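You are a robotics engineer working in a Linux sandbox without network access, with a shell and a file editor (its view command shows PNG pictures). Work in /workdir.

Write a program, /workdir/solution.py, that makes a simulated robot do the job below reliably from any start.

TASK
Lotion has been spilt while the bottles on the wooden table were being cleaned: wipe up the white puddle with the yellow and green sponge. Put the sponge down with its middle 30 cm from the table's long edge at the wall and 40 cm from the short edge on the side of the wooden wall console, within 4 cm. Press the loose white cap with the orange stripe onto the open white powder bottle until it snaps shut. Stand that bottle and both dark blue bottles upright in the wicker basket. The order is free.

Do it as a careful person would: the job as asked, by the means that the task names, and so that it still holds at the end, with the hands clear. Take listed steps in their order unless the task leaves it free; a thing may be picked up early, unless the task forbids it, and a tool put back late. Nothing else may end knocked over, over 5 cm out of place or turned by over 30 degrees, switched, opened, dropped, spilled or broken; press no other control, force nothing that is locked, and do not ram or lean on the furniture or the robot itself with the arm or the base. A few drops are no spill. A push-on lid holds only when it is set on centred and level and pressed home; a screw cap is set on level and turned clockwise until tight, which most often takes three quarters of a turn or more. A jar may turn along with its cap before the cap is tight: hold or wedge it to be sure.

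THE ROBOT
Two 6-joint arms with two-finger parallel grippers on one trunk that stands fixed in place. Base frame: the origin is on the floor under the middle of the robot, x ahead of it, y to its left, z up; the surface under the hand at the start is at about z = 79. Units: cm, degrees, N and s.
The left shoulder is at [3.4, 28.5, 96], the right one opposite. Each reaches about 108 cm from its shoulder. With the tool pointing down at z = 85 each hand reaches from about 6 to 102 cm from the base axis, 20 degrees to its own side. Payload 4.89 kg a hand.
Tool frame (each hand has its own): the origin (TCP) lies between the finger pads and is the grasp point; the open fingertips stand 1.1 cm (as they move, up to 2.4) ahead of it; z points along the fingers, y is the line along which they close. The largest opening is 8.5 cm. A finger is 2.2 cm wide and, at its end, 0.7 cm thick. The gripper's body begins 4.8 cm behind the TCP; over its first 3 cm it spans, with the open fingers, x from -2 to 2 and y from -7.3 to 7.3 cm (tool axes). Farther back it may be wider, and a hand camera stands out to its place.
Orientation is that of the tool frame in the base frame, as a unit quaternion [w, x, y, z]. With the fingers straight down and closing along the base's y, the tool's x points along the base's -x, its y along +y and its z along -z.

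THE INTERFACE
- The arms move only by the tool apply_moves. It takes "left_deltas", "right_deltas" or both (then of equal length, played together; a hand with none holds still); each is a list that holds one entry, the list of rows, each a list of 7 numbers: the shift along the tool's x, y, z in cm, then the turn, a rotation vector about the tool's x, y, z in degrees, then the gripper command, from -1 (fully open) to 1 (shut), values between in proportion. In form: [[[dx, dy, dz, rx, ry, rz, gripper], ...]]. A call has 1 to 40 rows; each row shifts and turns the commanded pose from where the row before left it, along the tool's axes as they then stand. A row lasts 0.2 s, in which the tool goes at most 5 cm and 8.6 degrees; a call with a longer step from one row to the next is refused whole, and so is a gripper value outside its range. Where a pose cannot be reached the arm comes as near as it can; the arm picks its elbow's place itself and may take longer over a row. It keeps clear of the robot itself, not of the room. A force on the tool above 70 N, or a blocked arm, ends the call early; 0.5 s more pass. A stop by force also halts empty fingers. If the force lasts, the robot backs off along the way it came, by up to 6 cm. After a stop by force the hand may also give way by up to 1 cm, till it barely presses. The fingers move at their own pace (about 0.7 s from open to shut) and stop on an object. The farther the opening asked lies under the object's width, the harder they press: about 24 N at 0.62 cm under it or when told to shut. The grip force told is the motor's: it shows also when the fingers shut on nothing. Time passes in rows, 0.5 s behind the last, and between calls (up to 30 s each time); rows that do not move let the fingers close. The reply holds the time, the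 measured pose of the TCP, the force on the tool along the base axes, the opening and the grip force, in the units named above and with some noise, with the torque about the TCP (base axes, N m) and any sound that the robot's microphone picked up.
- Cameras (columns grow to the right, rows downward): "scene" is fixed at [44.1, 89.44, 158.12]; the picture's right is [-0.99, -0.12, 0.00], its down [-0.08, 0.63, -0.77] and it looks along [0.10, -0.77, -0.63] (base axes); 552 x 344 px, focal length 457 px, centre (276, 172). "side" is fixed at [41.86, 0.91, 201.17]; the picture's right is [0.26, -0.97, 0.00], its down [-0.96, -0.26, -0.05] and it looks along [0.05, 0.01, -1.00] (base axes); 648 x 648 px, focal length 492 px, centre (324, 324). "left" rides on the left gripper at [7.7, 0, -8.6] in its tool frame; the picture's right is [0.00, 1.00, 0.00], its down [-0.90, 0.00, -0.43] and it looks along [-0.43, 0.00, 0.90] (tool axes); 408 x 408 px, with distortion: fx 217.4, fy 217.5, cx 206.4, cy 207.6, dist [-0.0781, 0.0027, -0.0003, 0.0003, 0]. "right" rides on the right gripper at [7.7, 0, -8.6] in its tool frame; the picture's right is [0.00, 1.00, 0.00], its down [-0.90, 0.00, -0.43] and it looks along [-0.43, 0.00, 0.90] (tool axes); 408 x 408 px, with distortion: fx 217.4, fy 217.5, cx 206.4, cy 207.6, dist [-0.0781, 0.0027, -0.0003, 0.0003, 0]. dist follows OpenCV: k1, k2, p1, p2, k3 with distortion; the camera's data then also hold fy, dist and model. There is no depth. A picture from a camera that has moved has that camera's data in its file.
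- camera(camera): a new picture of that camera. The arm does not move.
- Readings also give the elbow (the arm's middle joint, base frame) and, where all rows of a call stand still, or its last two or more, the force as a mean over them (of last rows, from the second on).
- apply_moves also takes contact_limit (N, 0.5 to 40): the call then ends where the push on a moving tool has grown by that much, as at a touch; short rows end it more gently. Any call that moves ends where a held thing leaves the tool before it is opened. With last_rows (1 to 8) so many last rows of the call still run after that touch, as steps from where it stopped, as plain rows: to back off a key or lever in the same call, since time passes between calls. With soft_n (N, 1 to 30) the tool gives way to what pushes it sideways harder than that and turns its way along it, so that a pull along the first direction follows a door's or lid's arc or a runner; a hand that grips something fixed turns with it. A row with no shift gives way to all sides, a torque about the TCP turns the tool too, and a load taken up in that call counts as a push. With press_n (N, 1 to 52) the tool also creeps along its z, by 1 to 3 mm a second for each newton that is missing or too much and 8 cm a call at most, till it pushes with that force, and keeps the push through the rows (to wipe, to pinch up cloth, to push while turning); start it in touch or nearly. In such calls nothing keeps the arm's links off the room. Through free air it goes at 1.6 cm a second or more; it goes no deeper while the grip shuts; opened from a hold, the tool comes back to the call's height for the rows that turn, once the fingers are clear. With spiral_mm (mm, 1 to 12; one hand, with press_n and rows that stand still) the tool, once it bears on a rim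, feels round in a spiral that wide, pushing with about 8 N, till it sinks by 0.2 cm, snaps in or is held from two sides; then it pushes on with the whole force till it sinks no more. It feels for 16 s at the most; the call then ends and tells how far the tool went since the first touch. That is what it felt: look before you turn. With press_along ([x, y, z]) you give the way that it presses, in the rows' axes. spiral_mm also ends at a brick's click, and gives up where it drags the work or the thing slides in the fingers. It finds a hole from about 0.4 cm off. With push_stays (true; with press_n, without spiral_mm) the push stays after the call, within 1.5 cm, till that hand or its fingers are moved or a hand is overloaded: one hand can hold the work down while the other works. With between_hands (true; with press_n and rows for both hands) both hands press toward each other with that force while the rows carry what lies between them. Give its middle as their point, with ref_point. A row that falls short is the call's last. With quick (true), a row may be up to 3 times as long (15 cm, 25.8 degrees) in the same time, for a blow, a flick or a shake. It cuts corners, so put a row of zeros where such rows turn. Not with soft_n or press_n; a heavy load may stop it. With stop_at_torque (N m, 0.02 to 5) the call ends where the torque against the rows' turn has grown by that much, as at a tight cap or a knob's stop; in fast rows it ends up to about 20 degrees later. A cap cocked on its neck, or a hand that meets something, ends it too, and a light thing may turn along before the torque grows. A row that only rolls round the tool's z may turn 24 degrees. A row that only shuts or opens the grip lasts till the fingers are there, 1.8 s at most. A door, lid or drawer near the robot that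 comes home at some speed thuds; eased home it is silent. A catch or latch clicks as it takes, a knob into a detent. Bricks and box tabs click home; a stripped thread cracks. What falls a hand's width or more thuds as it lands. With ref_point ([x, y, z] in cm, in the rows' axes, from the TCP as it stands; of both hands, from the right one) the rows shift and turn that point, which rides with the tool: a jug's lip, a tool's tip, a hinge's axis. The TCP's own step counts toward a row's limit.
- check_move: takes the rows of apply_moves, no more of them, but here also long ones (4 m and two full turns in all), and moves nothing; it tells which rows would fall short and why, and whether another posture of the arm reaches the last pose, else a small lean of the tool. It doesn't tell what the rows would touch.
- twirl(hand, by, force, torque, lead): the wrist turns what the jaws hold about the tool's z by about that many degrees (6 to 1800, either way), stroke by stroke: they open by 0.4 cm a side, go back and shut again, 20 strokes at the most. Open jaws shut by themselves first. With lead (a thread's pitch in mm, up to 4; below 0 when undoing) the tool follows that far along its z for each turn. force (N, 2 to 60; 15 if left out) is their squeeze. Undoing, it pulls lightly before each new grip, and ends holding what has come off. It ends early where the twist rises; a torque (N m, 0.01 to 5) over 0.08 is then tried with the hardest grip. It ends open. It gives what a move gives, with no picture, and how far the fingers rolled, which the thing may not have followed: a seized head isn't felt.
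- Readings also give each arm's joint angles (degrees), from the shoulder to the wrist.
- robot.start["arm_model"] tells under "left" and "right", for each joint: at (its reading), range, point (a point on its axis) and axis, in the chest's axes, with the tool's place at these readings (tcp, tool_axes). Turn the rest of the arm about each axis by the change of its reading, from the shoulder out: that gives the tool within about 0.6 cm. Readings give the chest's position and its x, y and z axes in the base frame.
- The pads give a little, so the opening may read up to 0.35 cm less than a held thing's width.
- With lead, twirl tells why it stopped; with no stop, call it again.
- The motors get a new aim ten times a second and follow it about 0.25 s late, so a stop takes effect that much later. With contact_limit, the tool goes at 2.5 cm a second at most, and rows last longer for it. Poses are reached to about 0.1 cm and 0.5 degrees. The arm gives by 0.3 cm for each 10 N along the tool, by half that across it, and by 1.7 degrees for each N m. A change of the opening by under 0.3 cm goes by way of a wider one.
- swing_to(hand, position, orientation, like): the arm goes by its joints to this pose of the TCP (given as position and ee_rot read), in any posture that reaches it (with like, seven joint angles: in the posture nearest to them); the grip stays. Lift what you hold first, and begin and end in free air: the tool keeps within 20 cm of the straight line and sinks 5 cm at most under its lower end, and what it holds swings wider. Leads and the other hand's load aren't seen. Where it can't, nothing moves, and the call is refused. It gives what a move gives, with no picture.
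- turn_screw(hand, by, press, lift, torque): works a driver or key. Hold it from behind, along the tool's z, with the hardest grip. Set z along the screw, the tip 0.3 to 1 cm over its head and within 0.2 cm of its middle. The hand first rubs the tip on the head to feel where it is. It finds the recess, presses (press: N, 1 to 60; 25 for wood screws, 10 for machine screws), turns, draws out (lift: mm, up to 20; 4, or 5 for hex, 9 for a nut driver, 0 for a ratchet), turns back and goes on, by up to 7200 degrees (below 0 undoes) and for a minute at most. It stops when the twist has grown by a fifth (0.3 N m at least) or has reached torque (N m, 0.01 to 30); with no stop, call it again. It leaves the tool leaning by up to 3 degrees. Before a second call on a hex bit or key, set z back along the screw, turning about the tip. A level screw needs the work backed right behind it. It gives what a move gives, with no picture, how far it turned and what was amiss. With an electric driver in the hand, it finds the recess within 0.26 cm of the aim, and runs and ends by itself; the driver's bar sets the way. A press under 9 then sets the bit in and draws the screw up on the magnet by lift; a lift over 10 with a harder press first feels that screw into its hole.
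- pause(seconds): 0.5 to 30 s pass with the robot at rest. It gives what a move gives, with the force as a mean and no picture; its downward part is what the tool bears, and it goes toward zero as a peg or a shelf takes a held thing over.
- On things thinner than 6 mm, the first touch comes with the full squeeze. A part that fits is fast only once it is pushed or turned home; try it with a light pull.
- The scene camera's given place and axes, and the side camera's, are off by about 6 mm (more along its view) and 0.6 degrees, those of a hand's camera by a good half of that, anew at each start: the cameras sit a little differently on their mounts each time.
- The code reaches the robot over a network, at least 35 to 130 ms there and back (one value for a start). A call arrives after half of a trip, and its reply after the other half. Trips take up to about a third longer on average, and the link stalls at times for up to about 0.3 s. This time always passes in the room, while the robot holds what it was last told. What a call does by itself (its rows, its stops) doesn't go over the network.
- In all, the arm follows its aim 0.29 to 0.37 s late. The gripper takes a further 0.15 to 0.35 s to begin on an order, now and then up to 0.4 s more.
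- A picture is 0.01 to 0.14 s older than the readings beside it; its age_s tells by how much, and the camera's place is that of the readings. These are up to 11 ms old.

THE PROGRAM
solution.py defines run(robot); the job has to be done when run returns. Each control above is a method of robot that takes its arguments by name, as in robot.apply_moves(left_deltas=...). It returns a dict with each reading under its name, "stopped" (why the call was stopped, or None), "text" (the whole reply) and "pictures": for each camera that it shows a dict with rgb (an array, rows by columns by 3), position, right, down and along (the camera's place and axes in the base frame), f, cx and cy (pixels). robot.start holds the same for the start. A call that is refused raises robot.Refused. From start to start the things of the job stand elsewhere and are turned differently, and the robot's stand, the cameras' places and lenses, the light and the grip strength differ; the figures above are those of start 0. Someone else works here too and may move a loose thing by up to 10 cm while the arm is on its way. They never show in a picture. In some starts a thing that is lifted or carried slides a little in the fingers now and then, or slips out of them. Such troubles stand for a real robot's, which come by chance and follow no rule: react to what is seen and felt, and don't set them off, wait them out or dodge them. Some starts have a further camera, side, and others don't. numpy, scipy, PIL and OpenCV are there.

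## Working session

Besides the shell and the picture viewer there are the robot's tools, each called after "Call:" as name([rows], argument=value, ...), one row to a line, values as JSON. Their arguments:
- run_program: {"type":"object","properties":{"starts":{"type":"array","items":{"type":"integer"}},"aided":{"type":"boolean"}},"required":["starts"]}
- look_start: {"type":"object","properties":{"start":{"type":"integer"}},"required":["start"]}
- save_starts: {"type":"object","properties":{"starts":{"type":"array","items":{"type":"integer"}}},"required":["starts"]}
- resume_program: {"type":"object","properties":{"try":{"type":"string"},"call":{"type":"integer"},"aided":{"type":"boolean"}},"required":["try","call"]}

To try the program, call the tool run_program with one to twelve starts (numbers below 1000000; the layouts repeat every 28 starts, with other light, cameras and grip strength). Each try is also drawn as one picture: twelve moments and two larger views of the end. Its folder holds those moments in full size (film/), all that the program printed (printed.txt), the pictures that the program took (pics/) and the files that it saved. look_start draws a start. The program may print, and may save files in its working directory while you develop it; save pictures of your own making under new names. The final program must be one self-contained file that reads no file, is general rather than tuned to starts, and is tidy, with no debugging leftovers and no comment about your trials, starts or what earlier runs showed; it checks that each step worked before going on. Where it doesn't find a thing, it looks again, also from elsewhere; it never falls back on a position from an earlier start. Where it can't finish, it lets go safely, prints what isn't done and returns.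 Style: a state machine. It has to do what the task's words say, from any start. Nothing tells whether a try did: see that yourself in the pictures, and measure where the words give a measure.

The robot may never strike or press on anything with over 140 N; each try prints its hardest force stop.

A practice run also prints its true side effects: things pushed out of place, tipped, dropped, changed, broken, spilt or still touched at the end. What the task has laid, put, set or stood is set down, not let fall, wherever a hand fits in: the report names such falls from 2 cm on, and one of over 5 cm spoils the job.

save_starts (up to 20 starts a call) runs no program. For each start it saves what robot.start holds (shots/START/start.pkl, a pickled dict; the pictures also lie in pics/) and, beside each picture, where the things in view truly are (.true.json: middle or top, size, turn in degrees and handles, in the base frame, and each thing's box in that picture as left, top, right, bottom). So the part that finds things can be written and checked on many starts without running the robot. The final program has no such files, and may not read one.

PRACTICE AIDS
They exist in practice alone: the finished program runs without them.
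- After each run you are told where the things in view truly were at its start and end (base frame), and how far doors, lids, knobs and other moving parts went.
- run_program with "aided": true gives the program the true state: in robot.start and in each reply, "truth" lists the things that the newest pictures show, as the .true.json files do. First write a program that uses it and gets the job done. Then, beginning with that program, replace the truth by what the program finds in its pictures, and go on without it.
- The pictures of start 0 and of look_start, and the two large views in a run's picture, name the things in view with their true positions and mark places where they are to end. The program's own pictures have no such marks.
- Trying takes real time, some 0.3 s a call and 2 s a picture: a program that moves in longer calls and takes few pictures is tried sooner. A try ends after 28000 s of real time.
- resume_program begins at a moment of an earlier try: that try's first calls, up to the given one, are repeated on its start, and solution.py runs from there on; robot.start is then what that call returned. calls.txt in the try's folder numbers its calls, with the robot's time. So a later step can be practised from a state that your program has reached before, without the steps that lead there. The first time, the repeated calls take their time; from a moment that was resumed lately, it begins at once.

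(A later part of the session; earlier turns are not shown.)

```bash
cd /workdir/dev; cat src/80_job.py
```

```text
# ------------------------------------------------------------------ the job

Task = namedtuple("Task", "name state spots delay")
BOTTLES = ("powder bottle", "blue bottle", "other blue bottle")
TRIES, STEPS = 8, 200
HALFWAY = np.array([62.0, 0.0, TABLE_Z])
FEW_DROPS = 0.8


def patches(points):
    """The points in groups that one rub can cover, the largest first; a puddle stays in one piece."""
    groups = fcluster(linkage(points, "single"), 1.0, "distance") if len(points) > 1 else np.ones(len(points), int)
    pieces = sorted((points[groups == k] for k in np.unique(groups)), key=len, reverse=True)
    merged = []
    for piece in pieces:
        near = [k for k, other in enumerate(merged) if np.linalg.norm(other.mean(0) - piece.mean(0)) < 2.5]
        if near:
            merged[near[0]] = np.vstack([merged[near[0]], piece])
        else:
            merged.append(piece)
    return merged


class Job:
    """The state machine: each state does one step, checks it and returns the next state."""

    def __init__(self, robot):
        self.world = World()
        self.body = Body(robot, self.world)
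        self.eyes = Eyes(robot, self.world, self.body)
        self.planner = self.body.planner
        self.task, self.grasp = None, None
        self.tries, self.fell = Counter(), set()
        self.surveys, self.surveys_in_vain = 0, 0
        self.wiped, self.puddle = False, None

    def run(self):
        state = self.survey
        for _ in range(STEPS):
            try:
                state = state()
            except (Trouble, self.body.robot.Refused) as trouble:
                print("Trouble:", trouble)
                if isinstance(trouble, Dropped):
                    self.fell.add(trouble.name)
                elif self.grasp:
                    self.planner.failures.append(self.grasp)
                self.grasp = None
                state = self.recover
            if state is None:
                break
        self.finish()

    # ---- what is left to do

    @property
    def capped(self):
        return self.eyes.shapes["powder bottle"] is CAPPED

    def stowed(self, name):
        thing = self.world.things.get(name)
        return thing is not None and thing.upright and self.world.in_basket(thing) and name not in self.fell

    def sponge_laid(self):
        sponge = self.world.things.get("sponge")
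        return (sponge is not None and sponge.upright and "sponge" not in self.fell
                and np.linalg.norm((sponge.middle - self.world.table.sponge_goal)[:2]) < 2.6)

    def undone(self):
        """What the task still asks for, in words."""
        if self.world.table is None:
            return ["everything, since the table was not found"]
        checks = [(self.stowed(name), "standing the %s in the basket" % name) for name in BOTTLES]
        checks += [(self.capped, "capping the powder bottle"), (self.wiped, "wiping up the puddle"),
                   (self.sponge_laid(), "putting the sponge in its place")]
        return [words for done, words in checks if not done]

    def tasks(self):
        """The steps that can be taken now; one with a delay comes first only if it is much easier.

        A thing that has fallen is stood up first; one that no grasp gets to its goal is set down halfway.
        """
        world, things, tasks = self.world, self.world.things, []
        bottle = things.get("powder bottle")
        for name in (name for name in (*BOTTLES, "cap", "sponge") if name in things):
            thing = things[name]
            if not thing.upright:
                rest = FLAT if thing.lean > 135 else UPRIGHT
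                tasks.append(Task(name, self.put, functools.partial(table_spots, world, name, thing.middle, rest), -25))
                continue
            if name in BOTTLES and "basket" in things and not self.stowed(name):
                distance = min(np.linalg.norm((thing.middle - arm_base(hand))[:2]) for hand in HANDS)
                tasks.append(Task(name, self.put, functools.partial(basket_spots, world, name),
                                  0 if thing is bottle else 20 - distance / 12))
            elif name == "cap" and bottle and bottle.upright:
                tasks.append(Task(name, self.cap, lambda: seats(things["powder bottle"]),
                                  -15 if self.stowed("powder bottle") else 10))
            elif name == "sponge" and len(world.spill):
                tasks.append(Task(name, self.wipe, lambda: sponge_spots(world.spill.mean(0)), 40))
            elif name == "sponge" and not self.sponge_laid():
                tasks.append(Task(name, self.put, lambda: sponge_spots(world.table.sponge_goal, 2.0), 40))
            elif not (thing is bottle and "cap" in things):
                continue
            tasks.append(Task(name, self.relay, functools.partial(table_spots, world, name, HALFWAY),
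                              100 + 10 * self.tries[name, self.relay]))
        return [task for task in tasks if self.tries[task.name, task.state] < (3 if task.state == self.relay else TRIES)]

    # ---- the states

    def survey(self):
        """Look over the table; again from other places, if something is not found."""
        self.surveys += 1
        self.surveys_in_vain += 1
        if self.surveys_in_vain > 4:
            return None
        self.eyes.survey(self.surveys - 1)
        lacking = set(self.eyes.shapes) - set(self.world.things) - {"green bottle"}
        if self.surveys_in_vain < 3 and (lacking or not (self.wiped or len(self.world.spill))):
            return self.survey
        return self.choose

    def choose(self):
        """Pick the next step; with none left, the job ends once a survey has borne that out."""
        world, best = self.world, (np.inf, None, None)
        for task in sorted(self.tasks(), key=lambda task: task.delay):
            if task.delay < best[0]:
                cost, grasp, spot = self.planner.transfer(task.name, task.spots())
                if grasp and task.name == "powder bottle" and "cap" in world.things and task.delay >= 0:
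                    cost += 0 if not world.things["cap"].upright or self.planner.can_cap(spot) else 200
                best = min(best, (cost + task.delay, task, grasp), key=lambda plan: plan[0])
        _, self.task, self.grasp = best
        if self.task is None:
            return None if self.surveys_in_vain and not self.undone() else self.survey
        self.tries[self.task.name, self.task.state] += 1
        self.surveys_in_vain = 0
        return self.take

    def take(self):
        """Go to the thing, look at it from close by, and grip it."""
        body, eyes, things = self.body, self.eyes, self.world.things
        _, name, hand, planned, width = self.grasp
        hold = inverse(planned) @ things[name].pose
        body.park(other_hand(hand))
        body.set_gap(hand, open_gap(width))
        body.travel(hand, backed(planned, APPROACH))
        if eyes.sharpen(name, eyes.look(hand)).share < 0.35:
            raise Trouble("the %s does not look as it should from close by" % name)
        thing, pose = things[name], things[name].pose @ inverse(hold)
        way_in = np.array([backed(pose, share * APPROACH) for share in (0, 0.4, 0.8)])
        room = self.planner.slack(hand, way_in, open_gap(width), target=name).min()
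        if max(gulf(planned, pose) / [1.5, 12]) > 1 or room < -0.4:
            return self.choose
        body.line(hand, way_in[2])
        if body.line(hand, pose, 0.5, still=1, contact_limit=6):
            body.line(hand, way_in[2])
            raise Trouble("the fingers met something on their way to the %s" % name)
        body.settle(hand, pose, 0.15)
        if missing(thing, eyes.snap(hand), self.world, self.world.others(name)):
            body.line(hand, way_in[2])
            raise Trouble("the %s is not between the fingers" % name)
        body.set_gap(hand, shut_gap(thing.shape, width))
        hold = inverse(body.tools[hand]) @ thing.pose
        hold[1, 3] -= apply(hold, thing.local(pose[None, :3, 3]) * UP)[0, 1]
        body.hold(hand, Load(name, thing.shape, hold))
        if not body.gripping() or (thing.shape is not SPONGE and not -0.7 < body.gaps[hand] - width < 1.6):
            body.let_go()
            raise Trouble("the %s was not gripped" % name)
        return self.task.state

    def lift(self, height=LIFT):
        body = self.body
        body.line(body.hand, raised(body.aims[body.hand], height), 0.75)

    def put(self):
        """Carry the load to one of the task's spots and set it down there."""
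        self.lift()
        if not self.world.things[self.task.name].upright:
            self.eyes.check_load(self.eyes.look(self.body.hand))
        self.set_down(self.task.spots)
        return self.choose

    def relay(self):
        """Set the load down in the middle of the table, where both hands reach it."""
        return self.put()

    def set_down(self, spots):
        body, eyes, world = self.body, self.eyes, self.world
        hand, name, shape = body.hand, body.load.name, body.load.shape
        for _ in range(4):
            pose = self.planner.placing(hand, body.load, body.gaps[hand], spots())[1]
            if pose is None:
                raise Trouble("there is no place for the %s" % name)
            spot = pose @ body.load.hold
            hover = self.planner.hover(shape, spot)
            body.travel(hand, raised(pose, hover))
            before = [thing.middle for thing in world.others(name)]
            eyes.check_load(eyes.look(hand))
            pose = spot @ inverse(body.load.hold)
            way_down = np.array([raised(pose, share * hover) for share in (0, 0.3, 0.65, 1)])
            if (np.abs(np.subtract(before, [thing.middle for thing in world.others(name)])).max(initial=0) < 1
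                    and self.planner.slack(hand, way_down, body.gaps[hand], body.load).min() > -0.3):
                break
        else:
            raise Trouble("the place for the %s does not hold still" % name)
        body.line(hand, way_down[-1])
        touched = body.line(hand, raised(pose, -2.0), 0.5, contact_limit=3.5)
        if not touched or body.tools[hand][2, 3] - pose[2, 3] > 2.0:
            body.line(hand, way_down[-1])
            raise Trouble("the %s did not come to rest where it should" % name)
        body.let_go()
        self.fell.discard(name)
        world.things[name] = Thing(shape, spot)
        eyes.sharpen(name, eyes.look(hand))

    def cap(self):
        """Put the cap on and press it home. It is on when it has snapped, or when a light pull lifts the bottle."""
        body, eyes, world = self.body, self.eyes, self.world
        hand, name = body.hand, "powder bottle"
        for attempt in range(4):
            self.lift(LIFT / 2)
            if body.laden(hand):
                body.line(hand, raised(body.aims[hand], -LIFT), 0.3, contact_limit=3.5)
                break
            if attempt == 3:
                raise Trouble("the cap does not snap on")
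            self.lift(LIFT / 2)
            body.sounds.clear()
            self.seat_cap()
            body.play(hand, [], still=12, press_n=18 + 6 * attempt, press_along=(-body.tools[hand][2, :3]).tolist())
            if body.sounds[-1:] == ["snap"]:
                break
        body.let_go()
        del world.things["cap"], eyes.shapes["cap"]
        eyes.shapes[name] = CAPPED
        world.things[name] = Thing(CAPPED, world.things[name].pose)
        return self.choose

    def seat_cap(self):
        """Line the cap up with the bottle's neck and feel it on."""
        body, eyes, world = self.body, self.eyes, self.world
        hand, name = body.hand, "powder bottle"
        for _ in range(3):
            pose = self.planner.placing(hand, body.load, body.gaps[hand], self.task.spots())[1]
            if pose is None:
                raise Trouble("the cap cannot be brought onto the bottle")
            body.travel(hand, self.planner.lookout(hand, body.load, body.gaps[hand], pose))
            before = world.things[name]
            views = eyes.look(hand)
            eyes.check_load(views)
            eyes.sharpen(name, views)
            if max(gulf(before.pose, world.things[name].pose) / [1.0, 12]) < 1:
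                break
        seat = min(self.task.spots()[0], key=lambda spot: gulf(spot, world.things["cap"].pose)[1])
        body.travel(hand, raised(seat @ inverse(body.load.hold), 3.0))
        for offset in [np.zeros(3)] + [0.3 * flat(angle) for angle in range(0, 360, 60)]:
            pose = shifted(seat @ inverse(body.load.hold), offset)
            body.line(hand, raised(pose, 2.4))
            body.settle(hand, raised(pose, 2.4), 0.08)
            if not body.line(hand, raised(body.aims[hand], -4.0), 0.25, contact_limit=5):
                body.line(hand, raised(pose, 3.0))
                raise Trouble("the cap did not meet the bottle")
            if body.tools[hand][2, 3] - pose[2, 3] < 1.1 or "snap" in body.sounds:
                return
        body.line(hand, raised(pose, 3.0))
        raise Trouble("the cap does not go over the neck")

    def wipe(self):
        """Wipe over the spill, look, go over what is left, and put the sponge in its place."""
        world = self.world
        self.lift()
        for round_number in range(6):
            if not len(world.spill):
                break
            self.puddle = world.spill.mean(0) if self.puddle is None else self.puddle
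            for patch in patches(world.spill)[:5]:
                self.rub(patch)
            traces = self.inspect()
            self.wiped = len(traces) * SPILL_STEP ** 2 < FEW_DROPS
            world.spill = traces[:0] if self.wiped and round_number >= 2 else traces
        self.set_down(lambda: sponge_spots(world.table.sponge_goal, 2.0))
        return self.choose

    def rub(self, patch):
        body, hand = self.body, self.body.hand
        corners = self.planner.stroke(hand, body.load, body.gaps[hand], patch)
        if corners is None:
            raise Trouble("the sponge cannot be brought over the spill")
        body.travel(hand, raised(corners[0], 3))
        if not body.line(hand, raised(corners[0], -1.5), 0.4, contact_limit=3):
            raise Trouble("the sponge did not reach the table")
        depth = body.tools[hand][2, 3] - corners[0][2, 3] - 0.5
        if body.lines(hand, raised(corners, depth), 0.7):
            raise Trouble("the wipe was stopped")
        self.lift()

    def inspect(self):
        """What is left round the place of the puddle, looking past the sponge from several places."""
        body, hand, radius = self.body, self.body.hand, 15
        azimuth = tool_angles(body.tools[hand])[0]
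        traces = seen = False
        for change in (0, 45, -45, 90, -90, 135, -135, 180):
            poses = np.array([tool_pose(self.puddle + 29 * UP + ahead * flat(azimuth + change), azimuth + change)
                              for ahead in (-1, 9, 19)])
            for pose in poses[self.planner.slack(hand, poses, body.gaps[hand], body.load) > 1]:
                body.travel(hand, pose)
                pale, clear, grid = find_traces(self.eyes.snap(hand)[0], self.world, self.puddle, radius)
                traces, seen = traces | pale, seen | clear
            if np.any(seen) and seen[np.linalg.norm(grid - self.puddle, axis=-1) < radius - 3].mean() > 0.85:
                return grid[traces]
        raise Trouble("the wiped place could not be seen")

    def recover(self):
        """Set the load down, if there is one, get the hands clear and look at everything again."""
        body = self.body
        if body.load:
            name = body.load.name
            self.tries[name] += 1
            if self.tries[name] > 2 * TRIES:
                return None
            if self.tries[name] % 3:
                self.set_down(functools.partial(table_spots, self.world, name, self.world.things[name].middle))
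            else:
                body.lower()
        elif body.hand:
            body.back_off(body.hand)
        return self.survey

    def finish(self):
        """Let go of anything still held, get the hands clear and say how the job stands."""
        steps = [self.body.lower] * bool(self.body.load) + [functools.partial(self.body.park, hand) for hand in HANDS]
        for step in steps:
            try:
                step()
            except (Trouble, self.body.robot.Refused) as trouble:
                print("Trouble:", trouble)
        undone = self.undone()
        print("Not done: %s." % "; ".join(undone) if undone else "The job is done.")


def run(robot):
    Job(robot).run()
```

```bash
cd /workdir/dev; cat src/30_arm.py src/40_view.py src/45_world.py
```

```text
# ------------------------------------------------------------------ the arms

UPPER_ARM, FOREARM, WRIST_OFFSET, WRIST_LINK, TOOL_LENGTH = 42.5, 39.2, 13.4, 10.0, 24.21
JOINT_LOW = np.array([-160, -85, 12, -58, 14, -168])
JOINT_HIGH = np.array([160, 105, 158, 265, 166, 168])
OPEN = 8.5
CAMERA_IN_TOOL = np.array([7.7, 0.0, -8.6])


def other_hand(hand):
    return HANDS[hand == "left"]


def arm_base(hand):
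    return np.array([6.0, 42.0 * SIDE[hand], 96.0])


def solve_arm(hand, poses):
    """Elbow-up inverse kinematics for a stack of tool poses.

    Gives the joint angles, whether they are within reach and range, and the links as
    (start, end, radius). The right arm is the mirror image of the left one.
    """
    mirror = np.array([1, SIDE[hand], 1])
    x, z = poses[:, :3, 0] * mirror, poses[:, :3, 2] * mirror
    wrist = (poses[:, :3, 3] - arm_base(hand)) * mirror - TOOL_LENGTH * z
    radius = np.hypot(wrist[:, 0], wrist[:, 1])
    swing = np.arctan2(wrist[:, 1], wrist[:, 0]) + np.arcsin(np.minimum(WRIST_OFFSET / radius, 1))
    out = np.stack([np.cos(swing), np.sin(swing), 0 * swing], 1)
    across = np.cross(UP, out)
    link = np.cross(z, across)
    link /= np.linalg.norm(link, axis=1, keepdims=True) + 1e-9
    end = wrist - WRIST_LINK * link
    reach = (end * out).sum(1)
    bend = np.arccos(np.clip((reach ** 2 + end[:, 2] ** 2 - UPPER_ARM ** 2 - FOREARM ** 2)
                             / (2 * UPPER_ARM * FOREARM), -1, 1))
    lift = np.arctan2(reach, end[:, 2]) - np.arctan2(FOREARM * np.sin(bend), UPPER_ARM + FOREARM * np.cos(bend))
    pitch = np.arctan2(-link[:, 2], (link * out).sum(1))
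    joints = np.degrees(np.stack([-swing, lift, bend, lift + bend - pitch,
                                  np.arccos(np.clip(-(across * z).sum(1), -1, 1)),
                                  np.arctan2((np.cross(link, x) * z).sum(1), -(link * x).sum(1))], 1))
    good = ((joints > JOINT_LOW) & (joints < JOINT_HIGH)).all(1) & (radius > 19)
    elbow = UPPER_ARM * (out * np.sin(lift)[:, None] + UP * np.cos(lift)[:, None])
    links = [(-4 * across, -16 * across, 6.2), (-0.025 * elbow - 14 * across, elbow - 14 * across, 6.8),
             (elbow - 15 * across, elbow, 6.2), (elbow - 0.7 * across, end + 12.7 * across, 5.2),
             (end + 15 * across, end, 4.8), (end - 2.5 * link, wrist, 4.6), (wrist - 2.5 * z, wrist + 11 * z, 4.4)]
    return joints, good, [(a * mirror + arm_base(hand), b * mirror + arm_base(hand), r) for a, b, r in links]


def link_balls(links):
    """Centres (pose, ball, 3) and radii of balls that fill the links."""
    counts = (3, 10, 3, 10, 4, 4, 4)
    centres = [a[:, None] + (b - a)[:, None] * np.linspace(0, 1, n)[:, None] for (a, b, _), n in zip(links, counts)]
    return np.concatenate(centres, 1), np.repeat([r for _, _, r in links], counts)


def finger_reach(gap):
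    """How far the fingertips stand ahead of the TCP at this opening."""
    return np.interp(gap, [0, 2, 4, 6.4, OPEN], [2.4, 2.35, 2.15, 1.7, 1.1])


def gripper_blocks(gap):
    """The gripper as blocks in the tool frame, each given by two cross-sections (x0, x1, y0, y1, z)."""
    g, tip = gap / 2, finger_reach(gap)
    knuckle = 5.9 + 0.16 * gap
    finger = [((-1.1, 1.1, g, g + 0.8, tip), (-1.1, 1.1, g, g + 1.25, tip - 3.8)),
              ((-1.4, 1.4, g + 0.2, g + 2.3, tip - 3.8), (-1.9, 1.9, g - 0.2, g + 3.0, tip - 5.0)),
              ((-1.9, 1.9, g - 0.2, g + 3.0, tip - 5.0), (-1.9, 1.9, 1.0, knuckle, -8.3))]
    other = [tuple((x0, x1, -y1, -y0, z) for x0, x1, y0, y1, z in block) for block in finger]
    body = [((-1.8, 1.8, -1.8, 1.8, -5.8), (-2, 2, -4.2, 4.2, -7.5)),
            ((-2, 2, -4.2, 4.2, -7.5), (-3.6, 3.6, -3.8, 3.8, -9.6)),
            ((-3.6, 3.6, -3.8, 3.8, -9.6), (-3.6, 3.6, -3.6, 3.6, -14.2)),
            ((-5.8, -3.2, -2.2, 2.2, -7.6), (-5.8, -3.2, -2.2, 2.2, -12.5)),
            ((5.9, 9.2, -1.7, 1.7, -7.7), (4.0, 10.2, -1.7, 1.7, -12.3))]
    return finger + other + body


def block_points(block, counts=(2, 2, 2)):
    """A grid of points on the faces of a block."""
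    u, v, w = (g.ravel() for g in np.meshgrid(*(np.linspace(0, 1, n) for n in counts)))
    x0, x1, y0, y1, z = (np.outer(block[0], 1 - w) + np.outer(block[1], w))
    points = np.stack([x0 + (x1 - x0) * u, y0 + (y1 - y0) * v, z], 1)
    return points[(u % 1 == 0) | (v % 1 == 0) | (w % 1 == 0)]


@functools.lru_cache(maxsize=None)
def gripper_points(gap):
    counts = [(3, 2, 4), (3, 3, 2), (3, 3, 3)] * 2 + [(3, 4, 3), (4, 4, 2), (4, 4, 3), (2, 3, 3), (3, 3, 3)]
    return np.vstack([block_points(block, n) for block, n in zip(gripper_blocks(gap), counts)])


# ------------------------------------------------------------------ pictures

UNSEEN, WOOD, WHITE, NAVY, LEAF, YELLOW, PALE, WICKER, OTHER = range(9)
COLOURS = {"white": [WHITE], "blue": [NAVY], "pale": [WHITE, PALE], "sponge": [LEAF, YELLOW], "wicker": [WICKER]}


def grown(mask, pixels):
    """A mask made wider (or narrower, below 0) by that many pixels."""
    if pixels:
        disc = cv2.getStructuringElement(cv2.MORPH_ELLIPSE, (2 * abs(pixels) + 1,) * 2)
        mask = (cv2.dilate if pixels > 0 else cv2.erode)(mask.astype(np.uint8), disc)
    return mask > 0


def sort_colours(rgb):
    """The colour class of each pixel, and its brightness as against the wood in the same picture."""
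    red, green, blue = np.moveaxis(cv2.GaussianBlur(rgb.astype(np.float32), (0, 0), 0.8) + 4, -1, 0)
    warm, yellow = np.log(red / green), np.log(green / blue)
    wood = (yellow > 0.64) & (warm > 0.24) & (warm < 0.7)
    light = green / (np.median(green[wood]) if wood.sum() > 500 else 85)
    grain = cv2.blur(np.abs(np.log(green / cv2.blur(green, (7, 7)))), (7, 7))
    wood |= (yellow > 0.4) & (warm > 0.29) & (warm < 0.6) & (grain < 0.03) & (light > 0.5)
    wicker = (warm > 0.08) & (warm < 0.4) & (yellow > 0.16) & (yellow < 0.64) & (light < 1.7)
    navy = (yellow < -0.28) & (warm > -0.4) & (warm < 0.3) & (light > 0.12)
    classes = [(WOOD, wood),
               (NAVY, grown(grown(navy, 2), -2)),
               (WHITE, (np.abs(warm) < 0.19) & (np.abs(yellow - 0.04) < 0.2) & (light > 0.8)),
               (LEAF, (warm < -0.25) & (yellow > 0.05)),
               (YELLOW, (warm < 0.24) & (yellow > 0.55)),
               (PALE, (warm < 0.02) & (yellow > 0.2) & (light > 0.8)),
               (WICKER, cv2.blur(wicker.astype(np.float32), (5, 5)) > 0.5)]
    return np.select([mask for _, mask in classes], [label for label, _ in classes], OTHER).astype(np.uint8), light


class View:
    """One picture as a pinhole camera sees it, with the robot itself masked out."""

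    def __init__(self, name, picture, mount, tools, gaps, carried=()):
        self.name, self.mount, self.by_hand = name, mount, name in HANDS
        self.given = frame(np.array([picture[k] for k in ("right", "down", "along")], float).T, picture["position"])
        self.pose = self.given @ frame(rotation_of(mount[3:]), mount[:3])
        self.focal = float(picture["f"])
        self.centre = np.array([picture["cx"], picture["cy"]], float) - 0.5
        rgb = np.ascontiguousarray(picture["rgb"][..., :3])
        inside = np.ones(rgb.shape[:2], np.uint8)
        if picture.get("dist") is not None:
            border = 20
            lens = np.array([[self.focal, 0, self.centre[0]], [0, picture.get("fy", self.focal), self.centre[1]],
                             [0, 0, 1]])
            self.centre += border
            ideal = np.array([[self.focal, 0, self.centre[0]], [0, self.focal, self.centre[1]], [0, 0, 1]])
            size = (rgb.shape[1] + 2 * border, rgb.shape[0] + 2 * border)
            maps = cv2.initUndistortRectifyMap(lens, np.array(picture["dist"], float), None, ideal, size, cv2.CV_32F)
            rgb = cv2.remap(rgb, *maps, cv2.INTER_CUBIC, borderMode=cv2.BORDER_REPLICATE)
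            inside = cv2.remap(inside, *maps, cv2.INTER_NEAREST)
        self.rgb, self.size = rgb, rgb.shape[:2]
        self.colours, self.light = sort_colours(rgb)
        self.colours[(inside == 0) | self.robot_mask(tools, gaps)] = UNSEEN
        self.carried = self.silhouette([part for thing in carried for part in thing.parts()], 5)
        self.masks = {}

    def remount(self):
        self.pose = self.given @ frame(rotation_of(self.mount[3:]), self.mount[:3])

    def project(self, points):
        """Pixel places and depths of points."""
        local = (points - self.pose[:3, 3]) @ self.pose[:3, :3]
        depth = np.maximum(local[..., 2], 0.5)
        return local[..., :2] * (self.focal / depth)[..., None] + self.centre, local[..., 2]

    def lookup(self, image, points):
        """What an image of this view holds where the points appear; 0 outside of it."""
        pixels, depth = self.project(points)
        return self.at(image, pixels) * (depth > 1)

    def at(self, image, pixels):
        column, row = np.moveaxis(np.rint(np.clip(pixels, -1, 5000)).astype(np.intp), -1, 0)
        inside = (column >= 0) & (column < self.size[1]) & (row >= 0) & (row < self.size[0])
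        return image[row * inside, column * inside] * inside

    def silhouette(self, parts, grow=0):
        """Mask of the convex hulls of these sets of points."""
        mask = np.zeros(self.size, np.uint8)
        for part in parts:
            pixels, depth = self.project(part)
            if depth.max() > 1:
                hull = cv2.convexHull(np.rint(np.clip(pixels[depth > 1], -4000, 4000) * 16).astype(np.int32))
                cv2.fillConvexPoly(mask, hull, 1, shift=4)
        return grown(mask, grow)

    def robot_mask(self, tools, gaps):
        mask = np.zeros(self.size, bool)
        for hand, tool in tools.items():
            blocks = [apply(tool, block_points(block)) for block in gripper_blocks(gaps[hand])]
            if hand == self.name:
                dark = (self.colours == OTHER) | (self.light < 0.45) & (self.colours != NAVY)
                near = self.silhouette(blocks[:8], 14)
                near[-90:] = True
                mask |= self.silhouette(blocks[:8], 1) | grown(near & grown(grown(dark, -1), 1), 2)
                continue
            arm = self.silhouette(blocks, 6).astype(np.uint8)
            centres, radii = link_balls(solve_arm(hand, tool[None])[2])
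            arm |= (np.linalg.norm(centres[0] - self.pose[:3, 3], axis=1) < 2.2 * radii).any()
            for pixel, depth, radius in zip(*self.project(centres[0]), radii + 1.8):
                if depth > 1.5 * radius and np.abs(pixel).max() < 3000:
                    slant = np.sqrt(1 + ((pixel - self.centre) ** 2).sum() / self.focal ** 2)
                    cv2.circle(arm, tuple(map(int, pixel)), int(self.focal * radius * slant / depth), 1, -1)
            mask |= (arm > 0) & ((self.colours != WOOD) | (self.light < 0.5))
        return mask

    def match(self, colour, table, held=False):
        """1 where the picture has this colour, -1 where it has another and 0 where it cannot tell.

        Beyond the table, white things cannot be told from the wall.
        """
        if (colour, held) not in self.masks:
            own = np.isin(self.colours, COLOURS[colour])
            known = (self.colours != UNSEEN) & (held | ~self.carried)
            if WHITE in COLOURS[colour]:
                known &= self.silhouette([table.outline(-1.0)]) | ~(own | (self.colours == OTHER))
            self.masks[colour, held] = (np.where(own, 1, -1) * known).astype(np.int8)
        return self.masks[colour, held]


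# ------------------------------------------------------------------ the model of the table

class Table:
    """The table top: its middle, with x toward the wall and y away from the console."""

    def __init__(self, pose):
        self.pose, self.half = pose, np.array(TABLE_SIZE) / 2

    def local(self, points):
        return (points - self.pose[:3, 3]) @ self.pose[:3, :3]

    def outline(self, margin=0.0):
        """Points round the edge of the top."""
        t = np.linspace(-1, 1, 12)
        edge = np.vstack([np.stack([t, 0 * t + side], 1)[:, ::order] for side in (-1, 1) for order in (-1, 1)])
        return apply(self.pose, np.append(edge * (self.half + margin), 0 * edge[:, :1], 1))

    def inset(self, points):
        """How far the points lie inside the edge."""
        return (self.half - np.abs(self.local(points)[..., :2])).min(-1)

    def distance(self, points):
        """Distance of points from the table and from the wall behind it."""
        local = self.local(points)
        return np.minimum(np.maximum(local[..., 2], -self.inset(points)), self.half[0] + 0.8 - local[..., 0])

    @property
    def sponge_goal(self):
        return apply(self.pose, np.array([[self.half[0] - SPONGE_FROM_WALL, SPONGE_FROM_END - self.half[1], 0]]))[0]


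def level_grid(low, high, step, heights=(TABLE_Z,)):
    """Points (height, x, y, 3) of a level grid."""
    z, x, y = np.meshgrid(heights, np.arange(low[0], high[0], step), np.arange(low[1], high[1], step), indexing="ij")
    return np.stack([x, y, z], -1).astype(np.float32)


class World:
    """What the robot knows: the table, the things it has a shape for, and the room taken by all else."""

    def __init__(self):
        self.fixed_cameras = []
        self.table = None
        self.things = {}
        self.lost = set()
        self.spill = np.zeros((0, 3))
        self.clutter = None
        self.clutter_origin = None

    def others(self, *names):
        return [thing for name, thing in self.things.items() if name not in names]

    def in_basket(self, thing):
        return thing.shape is not BASKET and "basket" in self.things and self.things["basket"].holds(thing.middle)

    def ground(self, point):
        basket = self.things.get("basket")
        return TABLE_Z + (BASKET_FLOOR if basket is not None and basket.holds(point) else 0.0)

    def clutter_distance(self, points):
        cells = np.rint(points - self.clutter_origin).astype(np.intp)
        inside = np.clip(cells, 0, np.array(self.clutter.shape) - 1)
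        return self.clutter[inside[..., 0], inside[..., 1], inside[..., 2]] + np.abs(cells - inside).max(-1)

    def distance(self, points, skip=(), enough=8.0):
        """Distance of points from everything but the table and the named things, cut off at enough."""
        out = np.minimum(self.clutter_distance(points), enough)
        for thing in self.others(*skip):
            near = ((points - thing.middle) ** 2).sum(-1) < (np.linalg.norm(thing.shape.half) + enough) ** 2
            if near.any():
                out[near] = np.minimum(out[near], thing.distance(points[near]))
        return out
```

```bash
cd /workdir/dev; cat src/50_fit.py
```

```text
# ------------------------------------------------------------------ finding things in pictures

Edges = namedtuple("Edges", "points normals offsets found sigma")
Rating = namedtuple("Rating", "share count")
BLUR = 1.5
FIT_ROUNDS = ((2.2, 4), (1.8, 3), (1.2, 2), (0.8, 1.5), (0.6, 1), (0.6, 1))
ON_GROUND = np.array([3.0, 3.0, 0, 0, 0, 25.0])
PROPPED = np.array([3.0, 3.0, 2.0, 15.0, 15.0, 25.0])
IN_HAND = np.array([1.0, 0.2, 1.0, 1.0, 7.0, 8.0])
HAND_MOUNT_ERROR = np.array([0.33, 0.33, 0.45, 0.35, 0.35, 0.35])
FIXED_MOUNT_ERROR = np.array([0.6, 0.6, 1.2, 0.6, 0.6, 0.6])


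def outline(view, thing):
    """Points on the thing's outline in this view: their places, pixels and outward normals."""
    parts, samples = thing.parts(), []
    for part in parts:
        pixels, depth = view.project(part)
        if depth.min() < 2:
            continue
        hull = cv2.convexHull(pixels.astype(np.float32), returnPoints=False)[:, 0]
        hull = np.append(hull, hull[0])
        sides = np.diff(pixels[hull], axis=0)
        lengths = np.linalg.norm(sides, axis=1) + 1e-9
        ends = np.cumsum(lengths)
        along = np.arange(1.0, ends[-1], np.clip(ends[-1] / 70, 3.0, 10.0))
        side = np.searchsorted(ends, along)
        share = (1 - (ends[side] - along) / lengths[side])[:, None]
        near, far = (1 - share) / depth[hull[side], None], share / depth[hull[side + 1], None]
        samples.append(np.hstack([(near * part[hull[side]] + far * part[hull[side + 1]]) / (near + far),
                                  pixels[hull[side]] + share * sides[side],
                                  sides[side, ::-1] * [1, -1] / lengths[side, None]]))
    samples = np.vstack(samples + [np.zeros((0, 7))])
    keep = view.at(view.colours, samples[:, 3:5]) != UNSEEN
    if len(parts) > 1 and keep.any():
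        keep &= ~view.at(view.silhouette(parts), samples[:, 3:5] + 2.0 * samples[:, 5:])
    return samples[keep, :3], samples[keep, 3:5], samples[keep, 5:]


def hidden(view, points, others):
    """Which points lie behind one of these things."""
    rays = view.pose[:3, 3] - points
    rays /= np.linalg.norm(rays, axis=1, keepdims=True)
    out = np.zeros(len(points), bool)
    for thing in others:
        to_middle = thing.middle - points
        ahead = np.maximum((to_middle * rays).sum(1), 0)
        close = np.linalg.norm(to_middle - ahead[:, None] * rays, axis=1) < np.linalg.norm(thing.shape.half) + 1
        if close.any():
            steps = points[close, None] + rays[close, None] * np.arange(1.5, 36, 1.2)[:, None]
            out[close] |= thing.distance(steps).min(1) < 0.6
    return out


def edges(view, thing, world, others, reach, held=False):
    """How far out (in pixels) the edge of the thing's colour lies from each point of its outline."""
    points, pixels, normals = outline(view, thing)
    match = view.match(thing.shape.colour, world.table, held)
    keep = (view.at(match, pixels + 2.5 * normals) != 0) & (view.at(match, pixels - 2.5 * normals) != 0)
    keep[keep] = ~hidden(view, points[keep], others)
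    if not keep.any():
        return None
    points, pixels, normals = points[keep], pixels[keep], normals[keep]
    scale = view.focal / view.project(points)[1]
    span = int(np.clip(reach * np.median(scale), 3, 26))
    t = np.arange(-span - 2.5, span + 3)
    profile = view.at(match, pixels[:, None] + normals[:, None] * t[:, None])
    window = np.lib.stride_tricks.sliding_window_view(profile, 6, axis=1)
    step = window @ np.array([1, 1, 1, -1, -1, -1]) * (window != 0).all(2)
    best = np.argmax(step - np.abs(np.arange(-span, span + 1)) * (1.5 / span), 1)
    found, offsets = step[np.arange(len(best)), best] >= 4, (best - span).astype(float)

    t = np.arange(-3, 3.1, 0.5)
    across = (pixels[:, None] + normals[:, None] * (offsets[:, None] + t)[..., None]).astype(np.float32)
    slope = np.linalg.norm(np.diff(cv2.remap(view.rgb, across, None, cv2.INTER_LINEAR).astype(float), axis=1), axis=2)
    weight = np.maximum(slope - 0.4 * slope.max(1, keepdims=True), 1e-6)
    offsets += weight @ (t[1:] - 0.25) / weight.sum(1)
    return Edges(points, normals, offsets, found, np.hypot(0.6, thing.shape.slack * scale))


def slopes(view, thing, seen):
    """How the outline moves with a twist of the thing about its middle and with one of the camera."""
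    rotation = view.pose[:3, :3]
    local = (seen.points - view.pose[:3, 3]) @ rotation
    push = np.append(seen.normals, -(seen.normals * local[:, :2]).sum(1, keepdims=True) / local[:, 2:], 1)
    push *= view.focal / local[:, 2:]
    turned = push @ rotation.T
    return (np.hstack([turned, np.radians(np.cross(seen.points - thing.middle, turned))]),
            -np.hstack([push, np.radians(np.cross(local, push))]))


def weights(seen, looseness):
    """Robust weights; neighbours on an outline err alike, so a view counts as a few points only."""
    sigma = seen.sigma * looseness
    return seen.found / (sigma ** 2 * (1 + (seen.offsets / (2 * sigma)) ** 2) ** 2) * min(1.0, 20 / len(sigma))


def twisted(thing, twist):
    rotation = rotation_of(twist[3:])
    middle = thing.middle
    return Thing(thing.shape, frame(rotation, middle + twist[:3] - rotation @ middle) @ thing.pose)


def fit(thing, views, world, others, spread=ON_GROUND, axes=np.eye(3), held=False):
    """Move the thing, within the spread given along and about the axes, till it fits the pictures.

    Each picture may also show the thing a little fatter or thinner, as blur does.
    """
    basis = np.kron(np.eye(2), axes) * spread
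    total = np.zeros(6)
    for reach, looseness in FIT_ROUNDS:
        matrix, vector, useful = np.eye(6 + len(views)), np.append(-total, np.zeros(len(views))), []
        for k, view in enumerate(views):
            seen = edges(view, thing, world, others, reach, held)
            if seen is not None:
                rows = np.zeros((len(seen.found), len(vector)))
                rows[:, :6], rows[:, 6 + k] = slopes(view, thing, seen)[0] @ basis, BLUR
                weighted = rows.T * weights(seen, looseness * (1 if view.by_hand else 1.5))
                matrix, vector = matrix + weighted @ rows, vector + weighted @ seen.offsets
                useful.append(view)
        step = np.linalg.solve(matrix, vector)[:6]
        thing, total, views = twisted(thing, basis @ step), total + step, useful
    return thing


def rate(thing, views, world, others, held=False):
    """The share of the thing's visible outline that the pictures bear out, and how much is visible."""
    good = count = 0
    for view in views:
        seen = edges(view, thing, world, others, 0.8, held)
        if seen is not None:
            offsets = seen.offsets - np.clip(np.median(seen.offsets * seen.found), -BLUR / 2, BLUR / 2)
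            good += (seen.found & (np.abs(offsets) < seen.sigma * (2.5 if view.by_hand else 3.5))).sum()
            count += len(seen.found)
    return Rating(good / (count + 5), count)


def marked(cap, views, others):
    """How clearly the cap shows its stripe or its socket on top, where this pose has them; an upright one has neither."""
    marks = CAP_MARKS[CAP_MARKS[:, 3] @ cap.pose[2, :3] > 0.3]
    if not len(marks):
        return 0.0
    points, contrasts = apply(cap.pose, marks[:, :3]), []
    for view in views:
        pixels = view.project(points)[0].astype(np.float32)
        shown = (view.lookup(view.colours, points) != UNSEEN).all(1) & ~hidden(view, points[:, 0], others)
        if angle_between(UP, (view.pose[:3, 3] - cap.middle) / np.linalg.norm(view.pose[:3, 3] - cap.middle)) < 45:
            blue = cv2.remap(view.rgb, pixels, None, cv2.INTER_LINEAR)[shown, :, 2] + 4.0
            contrasts += np.clip(np.log(blue[:, 1:].mean(1) / blue[:, 0]) - 0.06, -0.2, 0.2).tolist()
    return sum(contrasts) / (len(contrasts) + 5)


def missing(thing, views, world, others, held=False):
    """Whether the pictures show mostly other colours where the thing should be."""
    core = thing.middle + 0.6 * (apply(thing.pose, thing.shape.skin[::3]) - thing.middle)
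    votes = np.concatenate([view.lookup(view.match(thing.shape.colour, world.table, held), core)
                            * ~hidden(view, core, others) for view in views])
    return (votes < 0).sum() > (votes > 0).sum() + 0.15 * len(core)


def calibrate(sightings, mounts, world):
    """Fit the cameras' mounts and the things together; sightings are (name, views) of things at rest."""
    cameras = list(mounts)
    size = 6 * len(cameras) + 4 * len(sightings)
    for reach, looseness in FIT_ROUNDS:
        matrix, vector = np.eye(size) * 1e-2, np.zeros(size)
        for k, camera in enumerate(cameras):
            block, error = slice(6 * k, 6 * k + 6), HAND_MOUNT_ERROR if camera in HANDS else FIXED_MOUNT_ERROR
            matrix[block, block], vector[block] = np.diag(error ** -2), -mounts[camera] / error ** 2
        for k, (name, views) in enumerate(sightings):
            thing, first = world.things[name], 6 * len(cameras) + 4 * k
            for view in views:
                seen = edges(view, thing, world, world.others(name), reach * (1 if view.by_hand else 1.8))
                if seen is not None:
                    by_thing, by_camera = slopes(view, thing, seen)
                    rows = np.zeros((len(by_thing), size))
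                    rows[:, 6 * cameras.index(view.name) + np.arange(6)] = by_camera
                    rows[:, first:first + 3], rows[:, first + 3] = by_thing[:, [0, 1, 5]], 1
                    weighted = rows.T * weights(seen, looseness)
                    matrix, vector = matrix + weighted @ rows, vector + weighted @ seen.offsets
        step = np.linalg.solve(matrix, vector)
        for k, camera in enumerate(cameras):
            mounts[camera] += step[6 * k:6 * k + 6]
        for (name, views), (x, y, yaw, _) in zip(sightings, step[6 * len(cameras):].reshape(-1, 4)):
            world.things[name] = twisted(world.things[name], np.array([x, y, 0, 0, 0, yaw]))
            for view in views:
                view.remount()


def likely_places(shape, views, world, others, rests, near):
    """Guesses (place, yaw, rest) at which the shape's colour fills its room, the most likely first."""
    corners = world.table.outline()
    low, high = corners.min(0) - 3, corners.max(0) + 3
    if near is not None:
        low, high = np.maximum(low, near - 16), np.minimum(high, near + 16)
    top = max(apply(resting(shape, 0, 0, 0, rest), shape.corners)[:, 2].max() for rest in rests)
    grid = level_grid(low, high, 1.0, np.arange(TABLE_Z + 1, top + 2.5, 2.0))
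    votes, voters = np.zeros(grid.shape[:3], np.float32), np.ones(grid.shape[:3], np.float32)
    for view in views:
        match = view.match(shape.colour, world.table)
        taken = view.silhouette([part for thing in others if thing.shape is not BASKET for part in thing.parts()], 2)
        vote = np.select([view.colours == WOOD, taken, match > 0, view.colours == WICKER], [-1, 0, 1, 0], 0.4 * match)
        vote = view.lookup(vote, grid)
        votes += vote
        voters += vote != 0
    evidence, guesses = votes / voters, []
    size = int(np.linalg.norm(shape.half)) + 3
    kernel_grid = level_grid((-size, -size), (size + 1, size + 1), 1.0, grid[:, 0, 0, 2])
    for rest in rests:
        for yaw in range(0, 360 if rest[1] % 180 else 180, 15):
            distance = shape.distance(Thing(shape, resting(shape, 0, 0, yaw, rest)).local(kernel_grid))
            inside, shell = distance < 0, (distance > 1) & (distance < 2.6)
            score = sum(cv2.filter2D(layer, -1, (core / inside.sum()).astype(np.float32))
                        - cv2.filter2D(np.maximum(layer, 0), -1, (rim / shell.sum()).astype(np.float32))
                        for layer, core, rim in zip(evidence, inside, shell) if rim.any())
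            for i, j in np.argwhere((score == ndimage.maximum_filter(score, 7)) & (score > 0.08)):
                guesses.append((score[i, j], grid[0, i, j], yaw, rest))
    return [guess[1:] for guess in sorted(guesses, key=lambda guess: -guess[0])]


def search(shape, views, world, others, rests=(UPRIGHT,), near=None):
    """The best-fitting pose of a shape, with its rating; anywhere on the table, or near a point."""
    best, tried = (None, Rating(0.0, 0)), []
    for point, yaw, rest in likely_places(shape, views, world, others, rests, near):
        if len(tried) >= 4 + 3 * len(rests) or best[1].share > 0.88:
            break
        period = 360 if rest[1] % 180 else 180
        if any(rest == r and np.linalg.norm(point - p) < 4 and abs(wrap(yaw - y, period)) < 50 for p, y, r in tried):
            continue
        tried.append((point, yaw, rest))
        pose = resting(shape, *point[:2], yaw, rest, TABLE_Z if shape is BASKET else world.ground(point))
        thing = fit(Thing(shape, pose), views, world, others, PROPPED if rest in LEANING else ON_GROUND)
        if all(BASKET in (shape, other.shape) or other.distance(thing.middle[None])[0] > 0.5 for other in others):
            best = max(best, (thing, rate(thing, views, world, others)), key=lambda pair: pair[1].share)
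    return best


def turn_over(cap, views, world, others):
    """The cap's outline is much the same whichever side is up, so its marks decide how it rests."""
    ways, ground = [], world.ground(cap.middle)
    for rest, change in ((UPRIGHT, 0), (INVERTED, 0), (FLAT, 0), (FLAT, 180)):
        way = fit(Thing(CAP, resting(CAP, *cap.middle[:2], cap.yaw + change, rest, ground)), views, world, others)
        rating = rate(way, views, world, others)
        ways.append((way, rating._replace(share=rating.share + marked(way, views, others))))
    return max(ways, key=lambda pair: pair[1].share)


def find_traces(view, world, middle, radius):
    """On a grid round the middle: where the wood is paler than nearby, what is in view, and the grid itself."""
    grid = level_grid(middle - radius - 6, middle + radius + 6, SPILL_STEP)[0]
    covered = view.carried | view.silhouette([part for thing in world.others() for part in thing.parts()], 5)
    clear = view.lookup(grown((view.colours != UNSEEN) & ~covered, -3), grid) & (world.table.inset(grid) > 1.5)
    for rise in np.linspace(0, 0.25, 8):
        clear &= world.clutter_distance(grid + rise * (view.pose[:3, 3] - grid) + 0.6 * UP) > 1
    clear = grown(clear, -2)
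    picture = cv2.remap(cv2.GaussianBlur(view.rgb, (0, 0), 0.7), view.project(grid)[0].astype(np.float32), None,
                        cv2.INTER_LINEAR)
    wood = clear & (view.lookup(view.colours, grid) == WOOD)
    usual = np.where(wood[..., None], picture, np.median(picture[wood], 0) if wood.any() else 0).astype(np.uint8)
    gain = np.log((picture + 4.0) / (cv2.medianBlur(usual, 61) + 4.0))
    clear &= (np.linalg.norm(grid - middle, axis=-1) < radius) & wood.any()
    pale = (gain[..., 2] > 0.3) & (gain[..., 2] - gain[..., 0] > 0.22) & (gain[..., 1] > -0.05) & clear
    return grown(grown(pale, -1), 1), clear, grid.astype(float)


def find_table(views):
    """The table, from the wood that the hand cameras see at its height; None if too little is seen."""
    step = 0.5
    grid = level_grid((0, -110), (140, 130), step)[0]
    labels = np.array([view.lookup(view.colours, grid) for view in views if view.by_hand])
    wood = (labels == WOOD).sum(0)
    regions, count = ndimage.label(grown(grown(2 * wood > np.maximum((labels != UNSEEN).sum(0), 1), -3), 3))
    if not count:
        return None
    top = grid[regions == 1 + np.argmax(np.bincount(regions.ravel())[1:])]
    rotation = turn(2, wrap(cv2.minAreaRect(np.ascontiguousarray(top[:, :2]))[2], 90))
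    local = top @ rotation
    far, right = np.percentile(local[:, 0], 99.8) + step / 2, np.percentile(local[:, 1], 0.2) - step / 2
    if abs(far - local[:, 0].min() - TABLE_SIZE[0]) > 4 or local[:, 1].max() - right < 0.75 * TABLE_SIZE[1]:
        return None
    return Table(frame(rotation, rotation @ [far - TABLE_SIZE[0] / 2, right + TABLE_SIZE[1] / 2, TABLE_Z]))


def map_clutter(views, world):
    """Note the room taken by things without a shape: where the cameras do not see through to the wood."""
    corners = world.table.outline()
    grid = level_grid(corners.min(0) - 6, corners.max(0) + 6, 1.0, TABLE_Z + np.arange(TALLEST + 6))
    through, seen = np.zeros((2,) + grid.shape[:3], np.uint8)
    for view in views:
        in_sight = (view.colours != UNSEEN) & ~view.silhouette([p for thing in world.others() for p in thing.parts()], 2)
        seen += view.lookup(in_sight, grid)
        through[0] += view.lookup(in_sight & (view.colours == WOOD), grid[0])
        through[1:] += view.lookup(in_sight & grown(np.isin(view.colours, (WOOD, LEAF)), -1), grid[1:])
    blocked = (through == 0) | (grid[..., 2] < TABLE_Z + 5) & (2 * through < seen)
    foot = blocked[0] & (seen[0] >= 2) & (world.table.inset(grid[0]) > 1.5)
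    for thing in world.things.values():
        foot &= thing.shape.distance(thing.local(grid[0] * [1, 1, 0] + thing.middle * UP)) > 2.5
    for drop in world.spill[::4]:
        foot &= np.linalg.norm(grid[0] - drop, axis=-1) > 2
    solid = np.logical_and.accumulate(blocked) & grown(grown(foot, -1), 1)
    solid[TALLEST:] = False
    world.clutter = (ndimage.distance_transform_edt(~solid) - 0.7).transpose(1, 2, 0).astype(np.float32)
    world.clutter_origin = grid[0, 0, 0].astype(float)


def find_puddle(views, world):
    """Points of the largest patch that lies flat and white on the open wood."""
    corners = world.table.outline()
    grid = level_grid(corners.min(0), corners.max(0), 2 * SPILL_STEP)[0]
    labels = np.array([view.lookup(view.colours, grid) for view in views])
    white = (labels == WHITE).sum(0)
    covered = (white >= 2) & (3 * white > (labels != UNSEEN).sum(0)) & (3 * (labels == WOOD).sum(0) < white)
    covered &= world.table.inset(grid) > 2
    regions, count = ndimage.label(covered)
    bare = 2 * (labels == WOOD).sum(0) > (labels != UNSEEN).sum(0)
    best = np.zeros((0, 3))
    for region in (regions == k for k in range(1, count + 1)):
        points = grid[region].astype(float)
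        if len(points) <= len(best) or bare[grown(region, 6) & ~grown(region, 3)].mean() < 0.6:
            continue
        raised = np.concatenate([view.lookup(view.colours, points + 3.5 * UP) for view in views])
        apart = all(thing.distance(points + UP).min() > 0.5 for thing in world.things.values())
        if apart and (raised == WOOD).sum() > 0.15 * (raised != UNSEEN).sum():
            best = points
    return (best[:, None] + SPILL_STEP * np.array([[-1, -1, 0], [-1, 1, 0], [1, -1, 0], [1, 1, 0]]) / 2).reshape(-1, 3)
```

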